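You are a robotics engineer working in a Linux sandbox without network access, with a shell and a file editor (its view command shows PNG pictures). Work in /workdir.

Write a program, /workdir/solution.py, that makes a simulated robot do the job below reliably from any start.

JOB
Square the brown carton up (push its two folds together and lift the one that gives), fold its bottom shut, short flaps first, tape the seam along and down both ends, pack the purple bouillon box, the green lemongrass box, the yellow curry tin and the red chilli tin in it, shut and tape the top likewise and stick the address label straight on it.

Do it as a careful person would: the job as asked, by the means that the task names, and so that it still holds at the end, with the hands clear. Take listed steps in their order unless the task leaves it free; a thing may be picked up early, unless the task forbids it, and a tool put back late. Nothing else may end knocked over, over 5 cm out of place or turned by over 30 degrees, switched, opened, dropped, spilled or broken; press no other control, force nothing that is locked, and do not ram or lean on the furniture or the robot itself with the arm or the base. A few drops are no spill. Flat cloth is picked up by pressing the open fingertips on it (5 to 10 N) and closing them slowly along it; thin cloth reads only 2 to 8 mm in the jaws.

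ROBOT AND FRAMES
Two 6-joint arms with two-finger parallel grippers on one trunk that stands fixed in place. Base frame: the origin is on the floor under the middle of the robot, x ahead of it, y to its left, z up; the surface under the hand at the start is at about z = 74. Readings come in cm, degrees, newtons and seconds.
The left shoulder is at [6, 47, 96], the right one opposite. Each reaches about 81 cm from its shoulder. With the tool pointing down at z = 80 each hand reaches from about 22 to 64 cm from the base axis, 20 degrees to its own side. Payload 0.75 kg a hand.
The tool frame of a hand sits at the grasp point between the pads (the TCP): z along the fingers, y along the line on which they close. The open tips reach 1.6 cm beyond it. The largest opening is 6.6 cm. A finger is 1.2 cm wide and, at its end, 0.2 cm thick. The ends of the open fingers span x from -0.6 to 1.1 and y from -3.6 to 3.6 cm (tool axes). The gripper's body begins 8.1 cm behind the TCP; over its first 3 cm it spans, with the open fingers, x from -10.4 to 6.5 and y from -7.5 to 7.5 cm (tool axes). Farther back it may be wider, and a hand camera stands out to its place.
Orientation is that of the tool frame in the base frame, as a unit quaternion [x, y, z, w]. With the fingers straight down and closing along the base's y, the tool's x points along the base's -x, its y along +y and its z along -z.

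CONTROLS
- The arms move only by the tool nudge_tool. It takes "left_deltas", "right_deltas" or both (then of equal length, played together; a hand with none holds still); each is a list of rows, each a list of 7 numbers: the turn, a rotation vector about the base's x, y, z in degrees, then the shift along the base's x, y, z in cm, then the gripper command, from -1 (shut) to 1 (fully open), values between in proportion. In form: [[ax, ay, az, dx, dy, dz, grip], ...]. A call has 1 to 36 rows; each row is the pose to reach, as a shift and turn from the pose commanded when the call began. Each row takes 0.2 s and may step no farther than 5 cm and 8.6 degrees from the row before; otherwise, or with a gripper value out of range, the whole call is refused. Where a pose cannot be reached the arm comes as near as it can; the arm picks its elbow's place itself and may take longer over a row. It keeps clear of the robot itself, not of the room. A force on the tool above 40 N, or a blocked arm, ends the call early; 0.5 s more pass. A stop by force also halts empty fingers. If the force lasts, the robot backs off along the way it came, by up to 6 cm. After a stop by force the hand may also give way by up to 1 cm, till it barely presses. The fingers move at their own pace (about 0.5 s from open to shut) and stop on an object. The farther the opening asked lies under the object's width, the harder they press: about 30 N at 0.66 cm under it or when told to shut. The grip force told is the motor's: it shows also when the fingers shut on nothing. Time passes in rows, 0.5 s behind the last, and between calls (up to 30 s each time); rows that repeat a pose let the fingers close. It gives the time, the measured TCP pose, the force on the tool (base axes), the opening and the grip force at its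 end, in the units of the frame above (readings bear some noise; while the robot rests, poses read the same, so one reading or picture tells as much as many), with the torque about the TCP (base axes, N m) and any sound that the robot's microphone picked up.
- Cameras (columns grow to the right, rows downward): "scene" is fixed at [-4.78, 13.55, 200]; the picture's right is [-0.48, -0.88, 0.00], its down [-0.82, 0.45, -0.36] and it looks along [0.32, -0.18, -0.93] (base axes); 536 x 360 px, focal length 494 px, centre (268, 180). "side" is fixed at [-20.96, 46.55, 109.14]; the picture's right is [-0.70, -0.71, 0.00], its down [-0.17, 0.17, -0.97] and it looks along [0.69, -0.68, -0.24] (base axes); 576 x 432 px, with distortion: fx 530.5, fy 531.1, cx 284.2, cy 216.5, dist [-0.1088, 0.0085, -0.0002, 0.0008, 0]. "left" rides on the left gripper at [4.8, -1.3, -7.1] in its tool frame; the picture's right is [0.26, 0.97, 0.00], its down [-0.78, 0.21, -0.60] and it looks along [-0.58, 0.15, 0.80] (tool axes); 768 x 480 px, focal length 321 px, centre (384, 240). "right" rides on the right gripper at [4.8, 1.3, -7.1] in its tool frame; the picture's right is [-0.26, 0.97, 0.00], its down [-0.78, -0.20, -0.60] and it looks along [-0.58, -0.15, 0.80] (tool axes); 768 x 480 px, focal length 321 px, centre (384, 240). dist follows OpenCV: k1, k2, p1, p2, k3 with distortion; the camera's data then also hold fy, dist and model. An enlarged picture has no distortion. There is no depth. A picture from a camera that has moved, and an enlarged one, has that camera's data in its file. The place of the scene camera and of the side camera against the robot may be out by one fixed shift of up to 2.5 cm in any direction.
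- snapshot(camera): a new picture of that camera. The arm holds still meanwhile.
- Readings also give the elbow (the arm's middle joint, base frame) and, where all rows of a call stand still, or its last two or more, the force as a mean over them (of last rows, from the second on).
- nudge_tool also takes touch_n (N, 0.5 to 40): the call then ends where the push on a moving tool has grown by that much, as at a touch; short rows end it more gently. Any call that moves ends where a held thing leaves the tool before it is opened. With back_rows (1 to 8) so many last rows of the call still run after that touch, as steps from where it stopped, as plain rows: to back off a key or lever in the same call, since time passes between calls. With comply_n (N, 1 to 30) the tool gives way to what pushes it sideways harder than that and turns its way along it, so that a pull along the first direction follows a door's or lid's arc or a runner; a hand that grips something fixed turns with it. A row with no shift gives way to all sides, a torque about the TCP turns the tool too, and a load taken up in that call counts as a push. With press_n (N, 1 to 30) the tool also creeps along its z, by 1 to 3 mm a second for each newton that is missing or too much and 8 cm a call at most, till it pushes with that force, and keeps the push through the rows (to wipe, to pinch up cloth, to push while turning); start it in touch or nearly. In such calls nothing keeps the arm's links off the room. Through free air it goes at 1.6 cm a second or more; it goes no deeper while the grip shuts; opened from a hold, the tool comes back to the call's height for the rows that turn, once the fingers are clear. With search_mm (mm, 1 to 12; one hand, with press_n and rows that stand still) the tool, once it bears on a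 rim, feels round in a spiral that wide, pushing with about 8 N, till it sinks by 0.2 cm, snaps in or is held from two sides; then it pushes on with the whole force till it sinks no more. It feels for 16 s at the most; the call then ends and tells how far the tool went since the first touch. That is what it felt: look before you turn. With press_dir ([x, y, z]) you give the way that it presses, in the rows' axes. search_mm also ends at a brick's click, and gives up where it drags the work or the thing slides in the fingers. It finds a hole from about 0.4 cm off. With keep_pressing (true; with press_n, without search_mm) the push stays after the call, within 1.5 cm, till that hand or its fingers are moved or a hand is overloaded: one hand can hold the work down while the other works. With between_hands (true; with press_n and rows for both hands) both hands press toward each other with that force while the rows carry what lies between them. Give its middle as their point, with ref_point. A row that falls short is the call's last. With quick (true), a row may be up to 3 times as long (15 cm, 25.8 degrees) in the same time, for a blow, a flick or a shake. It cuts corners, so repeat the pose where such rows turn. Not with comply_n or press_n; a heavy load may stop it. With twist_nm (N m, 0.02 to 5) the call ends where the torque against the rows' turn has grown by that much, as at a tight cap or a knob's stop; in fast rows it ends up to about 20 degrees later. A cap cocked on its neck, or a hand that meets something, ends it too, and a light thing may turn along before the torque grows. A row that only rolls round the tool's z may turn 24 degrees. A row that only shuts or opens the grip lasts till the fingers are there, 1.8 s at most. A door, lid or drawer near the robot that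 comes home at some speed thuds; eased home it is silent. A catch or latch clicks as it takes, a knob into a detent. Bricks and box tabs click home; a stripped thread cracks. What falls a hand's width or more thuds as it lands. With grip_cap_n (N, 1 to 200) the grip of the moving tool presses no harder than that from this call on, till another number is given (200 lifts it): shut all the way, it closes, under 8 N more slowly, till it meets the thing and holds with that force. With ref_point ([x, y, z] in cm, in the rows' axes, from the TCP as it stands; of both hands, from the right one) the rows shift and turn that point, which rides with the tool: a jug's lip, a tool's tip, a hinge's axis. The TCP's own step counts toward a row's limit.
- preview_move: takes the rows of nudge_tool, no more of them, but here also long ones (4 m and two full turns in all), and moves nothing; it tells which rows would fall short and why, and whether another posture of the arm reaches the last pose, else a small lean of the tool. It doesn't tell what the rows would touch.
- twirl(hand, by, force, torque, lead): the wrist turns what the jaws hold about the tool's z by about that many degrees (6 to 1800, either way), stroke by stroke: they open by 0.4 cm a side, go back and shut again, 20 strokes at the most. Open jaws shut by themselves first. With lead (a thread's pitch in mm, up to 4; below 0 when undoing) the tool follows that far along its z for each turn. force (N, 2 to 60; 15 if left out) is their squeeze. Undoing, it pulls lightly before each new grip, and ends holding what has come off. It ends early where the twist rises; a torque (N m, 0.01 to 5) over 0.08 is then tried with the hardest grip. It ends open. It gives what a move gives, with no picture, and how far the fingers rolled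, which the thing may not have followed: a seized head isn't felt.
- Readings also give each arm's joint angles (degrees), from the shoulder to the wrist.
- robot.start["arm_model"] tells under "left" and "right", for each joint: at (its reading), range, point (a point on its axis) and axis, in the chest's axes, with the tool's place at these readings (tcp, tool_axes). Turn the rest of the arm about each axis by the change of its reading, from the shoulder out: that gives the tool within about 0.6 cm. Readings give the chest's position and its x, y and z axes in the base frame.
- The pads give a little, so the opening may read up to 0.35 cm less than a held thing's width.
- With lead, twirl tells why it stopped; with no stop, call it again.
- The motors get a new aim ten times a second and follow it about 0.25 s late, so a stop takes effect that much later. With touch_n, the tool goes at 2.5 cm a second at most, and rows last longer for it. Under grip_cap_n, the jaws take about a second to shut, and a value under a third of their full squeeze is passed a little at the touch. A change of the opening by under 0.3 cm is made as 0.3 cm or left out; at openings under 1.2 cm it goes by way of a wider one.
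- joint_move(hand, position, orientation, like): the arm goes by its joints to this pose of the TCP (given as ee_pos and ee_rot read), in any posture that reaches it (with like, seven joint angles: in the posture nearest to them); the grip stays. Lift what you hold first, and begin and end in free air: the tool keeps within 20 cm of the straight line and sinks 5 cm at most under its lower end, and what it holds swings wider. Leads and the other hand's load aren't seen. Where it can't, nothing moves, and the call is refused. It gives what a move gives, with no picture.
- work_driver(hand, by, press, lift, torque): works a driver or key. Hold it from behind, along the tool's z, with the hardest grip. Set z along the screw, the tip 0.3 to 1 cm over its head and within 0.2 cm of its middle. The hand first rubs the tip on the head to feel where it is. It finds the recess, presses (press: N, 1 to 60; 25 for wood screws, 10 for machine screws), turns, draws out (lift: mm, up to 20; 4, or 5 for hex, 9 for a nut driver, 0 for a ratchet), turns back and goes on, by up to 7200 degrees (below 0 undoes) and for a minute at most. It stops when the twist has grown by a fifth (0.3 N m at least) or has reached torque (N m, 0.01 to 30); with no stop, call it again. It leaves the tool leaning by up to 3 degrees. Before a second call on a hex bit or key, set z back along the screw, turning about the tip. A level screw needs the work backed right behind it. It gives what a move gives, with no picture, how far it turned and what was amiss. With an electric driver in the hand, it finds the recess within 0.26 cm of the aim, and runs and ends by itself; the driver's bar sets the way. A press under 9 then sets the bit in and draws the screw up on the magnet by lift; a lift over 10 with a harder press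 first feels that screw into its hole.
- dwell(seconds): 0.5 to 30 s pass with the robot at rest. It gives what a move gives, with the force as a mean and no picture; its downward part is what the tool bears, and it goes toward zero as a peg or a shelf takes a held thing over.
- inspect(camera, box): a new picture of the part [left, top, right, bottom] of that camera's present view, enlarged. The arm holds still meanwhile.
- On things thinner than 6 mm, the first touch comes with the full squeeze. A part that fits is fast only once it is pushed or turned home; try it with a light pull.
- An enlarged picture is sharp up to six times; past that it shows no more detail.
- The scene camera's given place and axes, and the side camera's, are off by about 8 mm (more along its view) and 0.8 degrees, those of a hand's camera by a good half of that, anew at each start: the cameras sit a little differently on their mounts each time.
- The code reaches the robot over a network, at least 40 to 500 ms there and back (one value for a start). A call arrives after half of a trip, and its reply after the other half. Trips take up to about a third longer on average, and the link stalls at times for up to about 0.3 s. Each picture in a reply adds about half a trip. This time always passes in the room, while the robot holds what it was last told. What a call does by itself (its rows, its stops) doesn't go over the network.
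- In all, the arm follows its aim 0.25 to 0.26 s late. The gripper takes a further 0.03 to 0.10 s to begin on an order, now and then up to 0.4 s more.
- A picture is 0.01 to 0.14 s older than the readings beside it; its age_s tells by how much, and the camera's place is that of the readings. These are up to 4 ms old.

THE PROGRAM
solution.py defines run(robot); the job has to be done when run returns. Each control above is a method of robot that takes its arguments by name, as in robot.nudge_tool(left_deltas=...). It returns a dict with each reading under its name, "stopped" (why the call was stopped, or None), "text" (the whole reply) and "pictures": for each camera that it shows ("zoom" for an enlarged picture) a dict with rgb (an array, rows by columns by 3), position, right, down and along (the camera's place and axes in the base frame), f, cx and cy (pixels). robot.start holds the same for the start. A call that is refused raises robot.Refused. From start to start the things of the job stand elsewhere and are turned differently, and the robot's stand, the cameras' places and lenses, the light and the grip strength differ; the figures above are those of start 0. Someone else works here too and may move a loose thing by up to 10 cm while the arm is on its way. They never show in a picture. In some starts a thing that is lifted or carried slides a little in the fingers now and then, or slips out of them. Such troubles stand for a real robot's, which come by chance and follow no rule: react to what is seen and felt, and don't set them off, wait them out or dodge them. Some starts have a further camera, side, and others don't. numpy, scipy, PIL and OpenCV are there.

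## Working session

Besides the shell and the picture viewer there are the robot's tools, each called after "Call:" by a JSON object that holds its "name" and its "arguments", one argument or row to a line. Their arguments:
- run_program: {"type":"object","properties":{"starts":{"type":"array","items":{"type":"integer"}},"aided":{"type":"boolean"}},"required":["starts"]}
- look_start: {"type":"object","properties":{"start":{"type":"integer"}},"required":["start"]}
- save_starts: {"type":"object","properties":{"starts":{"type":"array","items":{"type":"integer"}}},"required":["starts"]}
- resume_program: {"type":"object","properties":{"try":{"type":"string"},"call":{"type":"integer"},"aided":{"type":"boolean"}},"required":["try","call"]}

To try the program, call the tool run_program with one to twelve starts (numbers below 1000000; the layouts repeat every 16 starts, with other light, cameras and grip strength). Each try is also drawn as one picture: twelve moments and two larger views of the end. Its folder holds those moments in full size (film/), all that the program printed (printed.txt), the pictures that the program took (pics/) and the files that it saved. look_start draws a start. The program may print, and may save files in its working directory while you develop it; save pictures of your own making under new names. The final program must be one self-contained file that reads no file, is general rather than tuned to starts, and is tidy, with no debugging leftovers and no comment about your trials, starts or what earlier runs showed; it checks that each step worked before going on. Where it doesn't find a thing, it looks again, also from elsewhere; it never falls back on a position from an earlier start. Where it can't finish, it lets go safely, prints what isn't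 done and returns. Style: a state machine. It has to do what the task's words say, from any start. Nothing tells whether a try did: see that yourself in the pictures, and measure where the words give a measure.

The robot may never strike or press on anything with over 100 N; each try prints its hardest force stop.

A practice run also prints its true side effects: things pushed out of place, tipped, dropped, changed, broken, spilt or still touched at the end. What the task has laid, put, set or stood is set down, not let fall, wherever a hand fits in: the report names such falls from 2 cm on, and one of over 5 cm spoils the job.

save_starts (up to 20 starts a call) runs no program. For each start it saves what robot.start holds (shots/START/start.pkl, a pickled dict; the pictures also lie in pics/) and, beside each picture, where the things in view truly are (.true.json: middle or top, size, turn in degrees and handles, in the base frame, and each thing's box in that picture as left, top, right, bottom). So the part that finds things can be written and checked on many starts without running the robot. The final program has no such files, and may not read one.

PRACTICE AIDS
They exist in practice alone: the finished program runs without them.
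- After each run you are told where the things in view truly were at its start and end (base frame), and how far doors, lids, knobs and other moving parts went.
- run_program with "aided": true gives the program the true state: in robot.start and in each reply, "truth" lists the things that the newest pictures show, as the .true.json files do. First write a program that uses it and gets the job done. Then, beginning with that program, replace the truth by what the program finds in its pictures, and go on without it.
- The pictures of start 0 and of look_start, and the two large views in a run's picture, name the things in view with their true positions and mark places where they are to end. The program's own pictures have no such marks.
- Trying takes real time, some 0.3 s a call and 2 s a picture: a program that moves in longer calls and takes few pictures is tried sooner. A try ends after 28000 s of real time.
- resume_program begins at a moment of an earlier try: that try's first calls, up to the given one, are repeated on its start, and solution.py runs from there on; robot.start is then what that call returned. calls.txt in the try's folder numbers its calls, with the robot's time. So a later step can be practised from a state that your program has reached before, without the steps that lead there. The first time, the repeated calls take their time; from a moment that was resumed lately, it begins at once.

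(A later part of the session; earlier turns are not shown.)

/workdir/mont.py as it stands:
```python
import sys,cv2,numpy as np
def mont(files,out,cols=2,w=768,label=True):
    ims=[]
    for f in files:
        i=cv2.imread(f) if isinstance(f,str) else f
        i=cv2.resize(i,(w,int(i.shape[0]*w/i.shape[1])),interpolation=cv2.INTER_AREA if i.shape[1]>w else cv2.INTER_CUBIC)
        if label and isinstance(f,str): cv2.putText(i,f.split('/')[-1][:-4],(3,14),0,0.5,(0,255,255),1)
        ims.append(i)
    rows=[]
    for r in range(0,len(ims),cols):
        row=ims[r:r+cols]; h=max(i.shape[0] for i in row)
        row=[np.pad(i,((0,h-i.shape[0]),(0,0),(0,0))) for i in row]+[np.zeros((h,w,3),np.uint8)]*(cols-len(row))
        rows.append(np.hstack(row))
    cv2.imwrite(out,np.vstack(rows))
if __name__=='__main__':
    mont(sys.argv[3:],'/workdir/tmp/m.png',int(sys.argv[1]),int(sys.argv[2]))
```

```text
truly, at the start (base frame, cm): brown carton middle [32.7, -17.0, 74.2], turned -61.0 degrees; purple bouillon box middle [28.0, 6.3, 75.6], turned -37.0 degrees; brown carton inside top [28.8, -19.2, 81.8], turned -61.0 degrees; green lemongrass box middle [30.4, 16.5, 75.7], turned 3.0 degrees; yellow curry tin middle [50.6, 1.6, 75.9], turned 10.0 degrees; red chilli tin middle [39.7, 4.4, 75.8], turned 39.0 degrees; address label middle [57.0, 13.5, 81.5], turned -88.0 degrees; brown carton back wall middle [39.9, -30.2, 75.1], turned to 178.0 degrees (shut 90.0, open 0.0); brown carton back top flap middle [47.7, -25.9, 75.1], turned to 0.0 degrees (shut 90.0, open 0.0); brown carton right wall middle [41.6, -33.3, 74.4], turned to 2.0 degrees (shut 90.0, open 0.0); brown carton back bottom flap middle [32.1, -34.4, 75.1], turned to 0.0 degrees (shut 90.0, open 0.0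); brown carton right top flap middle [49.0, -29.2, 74.4], turned to -0.0 degrees (shut 90.0, open 0.0); brown carton right bottom flap middle [34.1, -37.3, 74.4], turned to -0.0 degrees (shut 90.0, open 0.0); brown carton front top flap middle [40.5, -12.8, 74.2], turned to 0.0 degrees (shut 90.0, open 0.0); brown carton left wall middle [31.0, -13.9, 74.8], turned to 2.0 degrees (shut 90.0, open 0.0); brown carton front bottom flap middle [24.9, -21.3, 74.2], turned to 0.0 degrees (shut 90.0, open 0.0)
truly, at the end (base frame, cm): brown carton middle [46.9, -6.3, 79.2], turned -43.0 degrees; purple bouillon box middle [44.6, -9.2, 76.3], turned 133.0 degrees; brown carton inside top [41.7, -11.9, 74.8], turned -43.0 degrees; green lemongrass box middle [39.6, -14.6, 76.4], turned -43.0 degrees; yellow curry tin middle [45.2, -9.0, 79.8], turned -86.0 degrees; red chilli tin middle [39.8, -14.8, 79.9], turned -57.0 degrees; address label middle [44.2, -10.2, 84.5], turned -133.0 degrees; wooden leg middle [36.1, -68.2, 78.0], turned -90.0 degrees; wooden leg middle [36.1, -79.4, 78.0], turned -90.0 degrees; thumb nut middle [29.1, -66.3, 74.6], turned -90.0 degrees; thumb nut middle [29.1, -71.9, 74.6], turned -90.0 degrees; wooden leg middle [36.1, -85.0, 78.0], turned -90.0 degrees; green dip pot middle [26.2, 52.2, 75.8], turned -90.0 degrees; red tape gun middle [39.9, -51.0, 76.9], turned 8.0 degrees; steel drip dish middle [49.6, -68.5, 75.0], turned -90.0 degrees; snuffer lid middle [27.1, -85.4, 75.1], turned -90.0 degrees
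truly, parts that move: brown carton back wall turns from 90 (shut) to 0 (open) degrees: 178 at the start, 45 to 178 on the way, 92.5 at the end; brown carton back top flap turns from 90 (shut) to 0 (open) degrees: 0 at the start, -53.3 to 90.5 on the way, 90.4 at the end; brown carton right wall turns from 90 (shut) to 0 (open) degrees: 2 at the start, 2 to 89.6 on the way, 87.5 at the end; brown carton back bottom flap turns from 90 (shut) to 0 (open) degrees: 0 at the start, -30.4 to 90.5 on the way, 90 at the end; brown carton right top flap turns from 90 (shut) to 0 (open) degrees: -0 at the start, -0 to 159.4 on the way, 96.7 at the end; brown carton right bottom flap turns from 90 (shut) to 0 (open) degrees: -0 at the start, -0.1 to 158.9 on the way, 89.7 at the end; brown carton front top flap turns from 90 (shut) to 0 (open) degrees: 0 at the start, -52.9 to 90.4 on the way, 90.4 at the end; brown carton left wall turns from 90 (shut) to 0 (open) degrees: 2 at the start, 2 to 135 on the way, 87.5 at the end
pack: stopped in row 4 (left hand): the held thing left the tool; the commanded pose is now the measured one
pack: the red chilli tin is not where it was
pack: no way to get at the red chilli tin
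The carton is packed, taped and labelled.

start 203: the program ran to its end; ended at 1151 s after 737 calls; force stops 0; side effects: none; picture: runs/169_start203/film.png
truly, at the start (base frame, cm): brown carton middle [36.9, -10.5, 74.2], turned -75.0 degrees; purple bouillon box middle [36.1, 9.2, 75.6], turned -2.0 degrees; brown carton inside top [32.5, -11.6, 81.8], turned -75.0 degrees; green lemongrass box middle [32.8, 19.5, 75.7], turned -74.0 degrees; yellow curry tin middle [52.4, 10.1, 75.9], turned -25.0 degrees; red chilli tin middle [51.6, 21.8, 75.8], turned 17.0 degrees; address label middle [63.4, 15.3, 81.5], turned -101.0 degrees; brown carton left wall middle [36.0, -7.1, 74.8], turned to 2.0 degrees (shut 90.0, open 0.0); brown carton back wall middle [40.7, -25.0, 75.1], turned to 178.0 degrees (shut 90.0, open 0.0); brown carton front top flap middle [45.5, -8.2, 74.2], turned to 0.0 degrees (shut 90.0, open 0.0); brown carton left top flap middle [44.2, -4.9, 74.8], turned to 0.0 degrees (shut 90.0, open 0.0); brown carton front bottom flap middle [28.3, -12.7, 74.2], turned to 0.0 degrees (shut 90.0, open 0.0); brown carton back top flap middle [49.3, -22.7, 75.1], turned to 0.0 degrees (shut 90.0, open 0.0); brown carton left bottom flap middle [27.8, -9.2, 74.8], turned to 0.0 degrees (shut 90.0, open 0.0); brown carton back bottom flap middle [32.1, -27.2, 75.1], turned to 0.0 degrees (shut 90.0, open 0.0); brown carton right wall middle [41.6, -28.4, 74.4], turned to 2.0 degrees (shut 90.0, open 0.0)
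truly, at the end (base frame, cm): brown carton middle [45.9, -6.9, 79.2], turned -44.0 degrees; purple bouillon box middle [43.5, -9.7, 76.3], turned -34.0 degrees; brown carton inside top [40.7, -12.5, 74.8], turned -44.0 degrees; green lemongrass box middle [38.7, -15.1, 76.4], turned -43.0 degrees; yellow curry tin middle [44.3, -9.3, 79.8], turned 90.0 degrees; red chilli tin middle [38.8, -15.3, 79.9], turned 94.0 degrees; address label middle [43.0, -11.0, 84.5], turned -132.0 degrees; wooden leg middle [41.1, -68.8, 78.0], turned -90.0 degrees; wooden leg middle [41.1, -74.4, 78.0], turned -90.0 degrees; wooden leg middle [41.1, -63.2, 78.0], turned -90.0 degrees; wooden leg middle [41.1, -80.0, 78.0], turned -90.0 degrees; thumb nut middle [34.1, -66.9, 74.6], turned -90.0 degrees; thumb nut middle [34.1, -72.5, 74.6], turned -90.0 degrees; thumb nut middle [34.1, -61.3, 74.6], turned -90.0 degrees; green dip pot middle [31.2, 57.2, 75.8], turned -90.0 degrees; broth cup lid middle [38.4, 53.0, 75.4], turned -90.0 degrees
truly, parts that move: brown carton left wall turns from 90 (shut) to 0 (open) degrees: 2 at the start, 2 to 135 on the way, 87.5 at the end; brown carton back wall turns from 90 (shut) to 0 (open) degrees: 178 at the start, 45 to 178 on the way, 92.5 at the end; brown carton front top flap turns from 90 (shut) to 0 (open) degrees: 0 at the start, -52.8 to 90.5 on the way, 90.5 at the end; brown carton left top flap turns from 90 (shut) to 0 (open) degrees: 0 at the start, 0 to 156.5 on the way, 96.4 at the end; brown carton front bottom flap turns from 90 (shut) to 0 (open) degrees: 0 at the start, 0 to 90.3 on the way, 90 at the end; brown carton back top flap turns from 90 (shut) to 0 (open) degrees: 0 at the start, -53.8 to 90.5 on the way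, 90.4 at the end; brown carton left bottom flap turns from 90 (shut) to 0 (open) degrees: 0 at the start, 0 to 154.8 on the way, 89.7 at the end; brown carton back bottom flap turns from 90 (shut) to 0 (open) degrees: 0 at the start, -28 to 90.4 on the way, 90 at the end
return_gun: stopped in row 5 (right hand): the held thing left the tool; the commanded pose is now the measured one
The carton is packed, taped and labelled.

start 204: the program ran to its end; ended at 1217 s after 850 calls; force stops 0; side effects: none; picture: runs/169_start204/film.png
truly, at the start (base frame, cm): brown carton middle [44.7, -16.9, 74.2], turned -100.0 degrees; purple bouillon box middle [27.9, 3.5, 75.6], turned -11.0 degrees; brown carton inside top [40.3, -16.2, 81.8], turned -100.0 degrees; green lemongrass box middle [28.2, 14.9, 75.7], turned -58.0 degrees; yellow curry tin middle [42.8, 2.9, 75.9], turned -108.0 degrees; red chilli tin middle [41.8, 12.6, 75.8], turned 168.0 degrees; address label middle [52.9, 11.5, 81.5], turned -93.0 degrees; brown carton front bottom flap middle [35.9, -15.5, 74.2], turned to 0.0 degrees (shut 90.0, open 0.0); brown carton back bottom flap middle [33.4, -30.3, 75.1], turned to 0.0 degrees (shut 90.0, open 0.0); brown carton left bottom flap middle [36.9, -12.1, 74.8], turned to 0.0 degrees (shut 90.0, open 0.0); blue toothpick holder middle [26.2, 28.5, 76.9], turned -90.0 degrees; brown carton back wall middle [42.2, -31.7, 75.1], turned to 178.0 degrees (shut 90.0, open 0.0); brown carton left wall middle [45.2, -13.5, 74.8], turned to 2.0 degrees (shut 90.0, open 0.0); black pepper shaker middle [33.4, 31.5, 76.8], turned -90.0 degrees; label feeder middle [55.5, 11.3, 77.7], turned -93.0 degrees; brown carton front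 top flap middle [53.4, -18.4, 74.2], turned to 0.0 degrees (shut 90.0, open 0.0)
truly, at the end (base frame, cm): brown carton middle [45.4, -8.1, 79.2], turned -43.0 degrees; purple bouillon box middle [42.6, -11.3, 76.3], turned 141.0 degrees; brown carton inside top [40.1, -13.7, 74.8], turned -43.0 degrees; green lemongrass box middle [37.4, -16.5, 76.4], turned -43.0 degrees; yellow curry tin middle [43.8, -10.6, 79.8], turned -113.0 degrees; red chilli tin middle [37.4, -16.2, 79.9], turned -114.0 degrees; address label middle [43.0, -12.1, 84.5], turned -133.0 degrees; wooden leg middle [36.1, -68.2, 78.0], turned -90.0 degrees; wooden leg middle [36.1, -73.8, 78.0], turned -90.0 degrees; wooden leg middle [36.1, -79.4, 78.0], turned -90.0 degrees; thumb nut middle [29.1, -66.3, 74.6], turned -90.0 degrees; thumb nut middle [29.1, -71.9, 74.6], turned -90.0 degrees; wooden leg middle [36.1, -85.0, 78.0], turned -90.0 degrees; thumb nut middle [29.1, -77.5, 74.6], turned -90.0 degrees; green dip pot middle [26.2, 52.2, 75.8], turned -90.0 degrees; snuffer lid middle [27.1, -85.4, 75.1], turned -90.0 degrees
truly, parts that move: brown carton front bottom flap turns from 90 (shut) to 0 (open) degrees: 0 at the start, -1.5 to 90.4 on the way, 90 at the end; brown carton back bottom flap turns from 90 (shut) to 0 (open) degrees: 0 at the start, -17.9 to 90.4 on the way, 90 at the end; brown carton left bottom flap turns from 90 (shut) to 0 (open) degrees: 0 at the start, 0 to 154.8 on the way, 89.7 at the end; brown carton back wall turns from 90 (shut) to 0 (open) degrees: 178 at the start, 45 to 178 on the way, 92.5 at the end; brown carton left wall turns from 90 (shut) to 0 (open) degrees: 2 at the start, 2 to 135 on the way, 87.5 at the end; brown carton front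 top flap turns from 90 (shut) to 0 (open) degrees: 0 at the start, -52.2 to 90.5 on the way, 90.4 at the end; brown carton left top flap turns from 90 (shut) to 0 (open) degrees: 0 at the start, 0 to 154.4 on the way, 93.7 at the end; brown carton back top flap turns from 90 (shut) to 0 (open) degrees: 0 at the start, -53.8 to 90.4 on the way, 90.3 at the end
check_tape: the tape does not cover the seam and both ends
The carton is packed, taped and labelled.
```

```bash
cd /workdir; ls; cmp solution.py tmp/solution_169.py && echo same; wc solution.py; ls runs | grep '^169'; ls runs/169_start203 runs/169_start203/film
```

```text
__pycache__
base.py
build.py
devhook.py
dry.py
ed.py
eyes.py
flip.py
layout.py
lg.py
lib.py
mont.py
pics
pnp.py
runs
shots
solution.py
src
start0
steps.py
tl.sh
tmp
tw.sh
xl.sh
same
  2370  15665 121705 solution.py
169_start193
169_start194
169_start195
169_start196
169_start197
169_start198
169_start199
169_start200
169_start201
169_start202
169_start203
169_start204
runs/169_start203:
calls.txt
film
film.png
pics
printed.txt
solution.py

runs/169_start203/film:
00_0s.png
01_43s.png
02_94s.png
03_150s.png
04_239s.png
05_363s.png
06_473s.png
07_584s.png
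08_673s.png
09_831s.png
10_1016s.png
11_1151s.png
```

View /workdir/runs/169_start203/film.png

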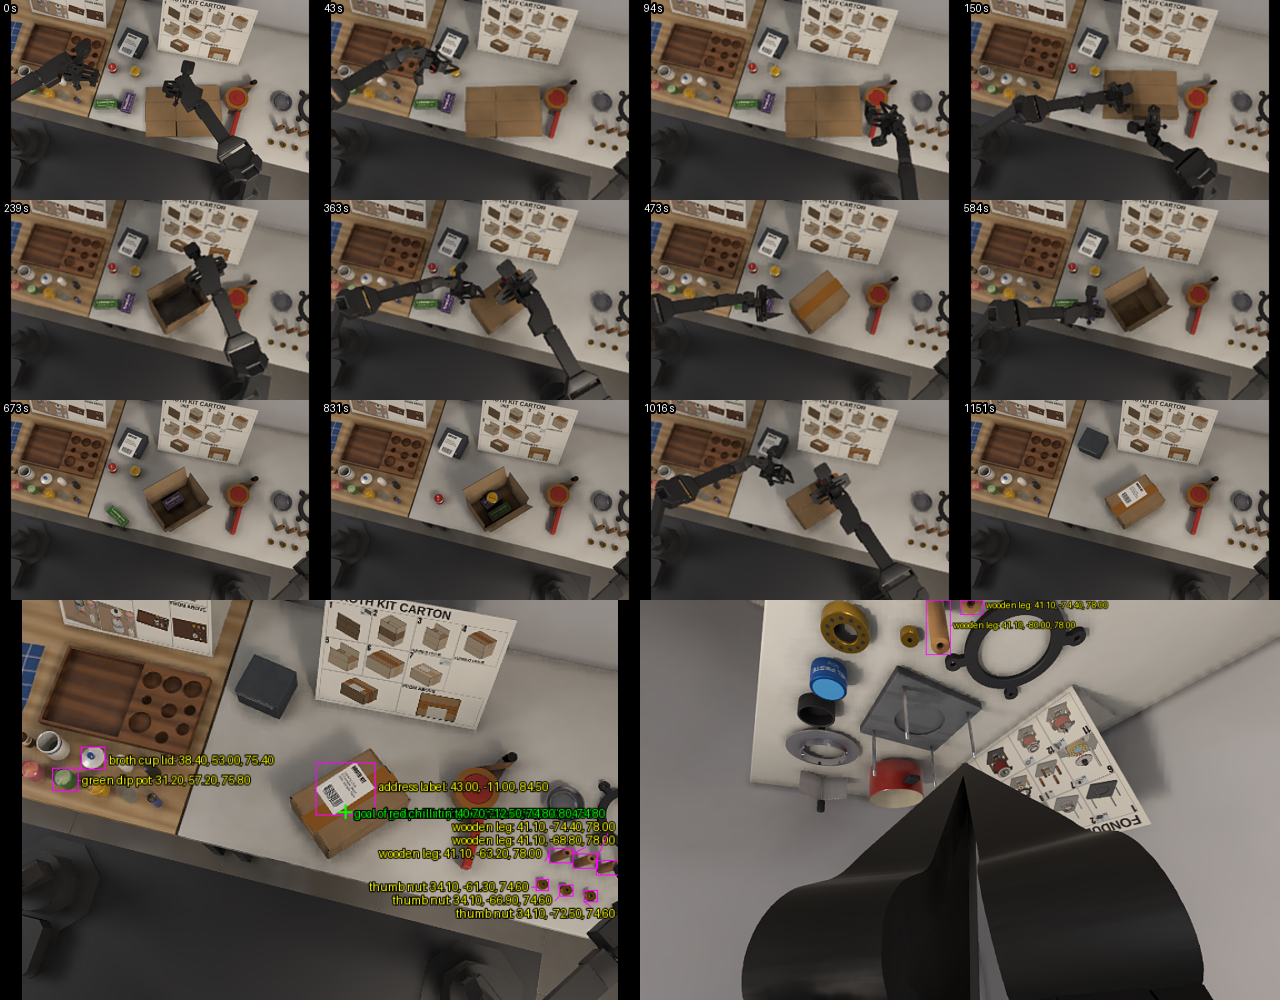

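View /workdir/runs/169_start204/film.png

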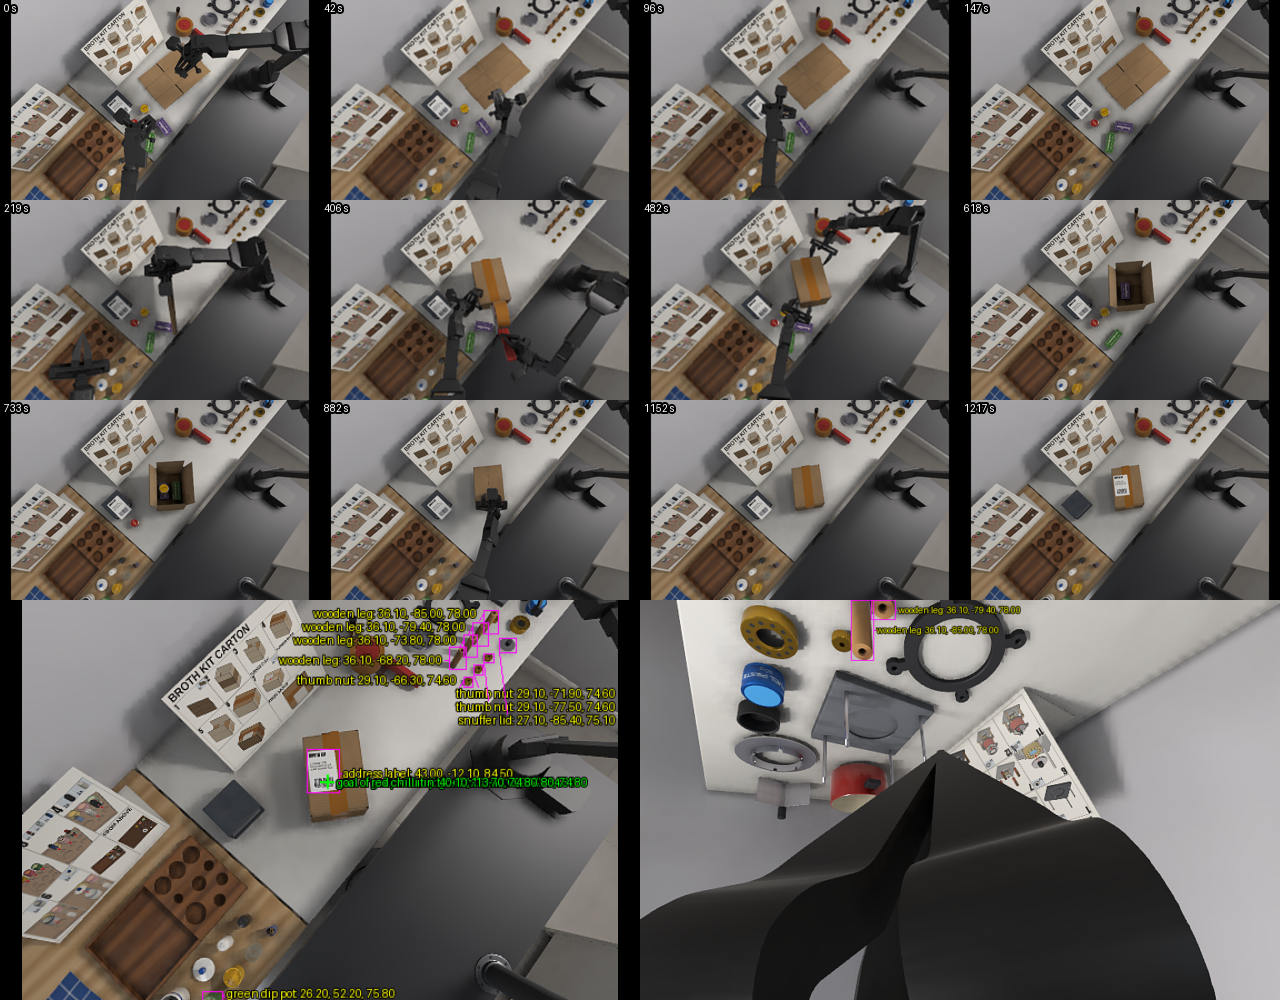

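View /workdir/runs/169_start194/film.png

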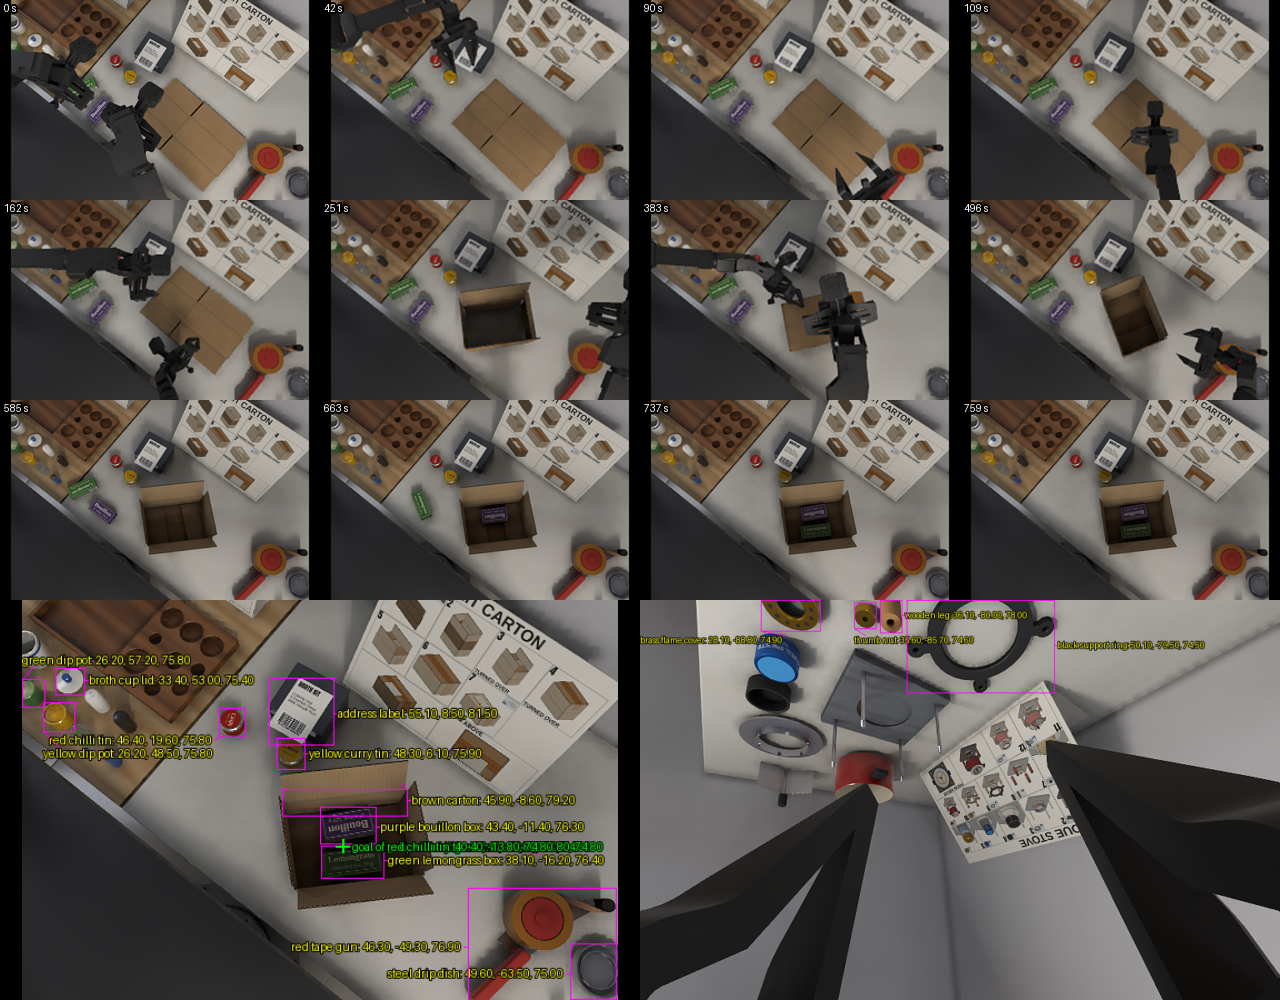

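```bash
cd /workdir; for s in 194 203 204; do echo "--- $s"; cat runs/169_start$s/printed.txt | tail -30; ls runs/169_start$s/pics | wc -l; ls runs/169_start$s/pics | tail -8; done
```

```text
--- 194
pack: the yellow curry tin is not where it was
pack: no way to get at the yellow curry tin
pack: no way to get at the yellow curry tin
pack: no way to get at the yellow curry tin
pack: no way to get at the yellow curry tin
pack: no way to get at the yellow curry tin
Not done: pack the goods, fold its top, tape its top, stick the label on.
348
532_zoom.json
532_zoom.png
533_scene.json
533_scene.png
534_zoom.json
534_zoom.png
535_zoom.json
535_zoom.png
--- 203
return_gun: stopped in row 5 (right hand): the held thing left the tool; the commanded pose is now the measured one
The carton is packed, taped and labelled.
446
772_zoom.json
772_zoom.png
773_right.json
773_right.png
786_zoom.json
786_zoom.png
787_zoom.json
787_zoom.png
--- 204
check_tape: the tape does not cover the seam and both ends
The carton is packed, taped and labelled.
498
885_zoom.json
885_zoom.png
886_right.json
886_right.png
899_zoom.json
899_zoom.png
900_zoom.json
900_zoom.png
```

```bash
cd /workdir; f=""; for s in 193 195 196 197 198 199 200 201 202 203 204; do f="$f $(ls runs/169_start$s/pics/*zoom.png | tail -2 | head -1)"; done; echo $f; python3 mont.py 4 400 $f
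```

```text
runs/169_start193/pics/800_zoom.png runs/169_start195/pics/845_zoom.png runs/169_start196/pics/816_zoom.png runs/169_start197/pics/785_zoom.png runs/169_start198/pics/794_zoom.png runs/169_start199/pics/867_zoom.png runs/169_start200/pics/762_zoom.png runs/169_start201/pics/844_zoom.png runs/169_start202/pics/833_zoom.png runs/169_start203/pics/786_zoom.png runs/169_start204/pics/899_zoom.png
```

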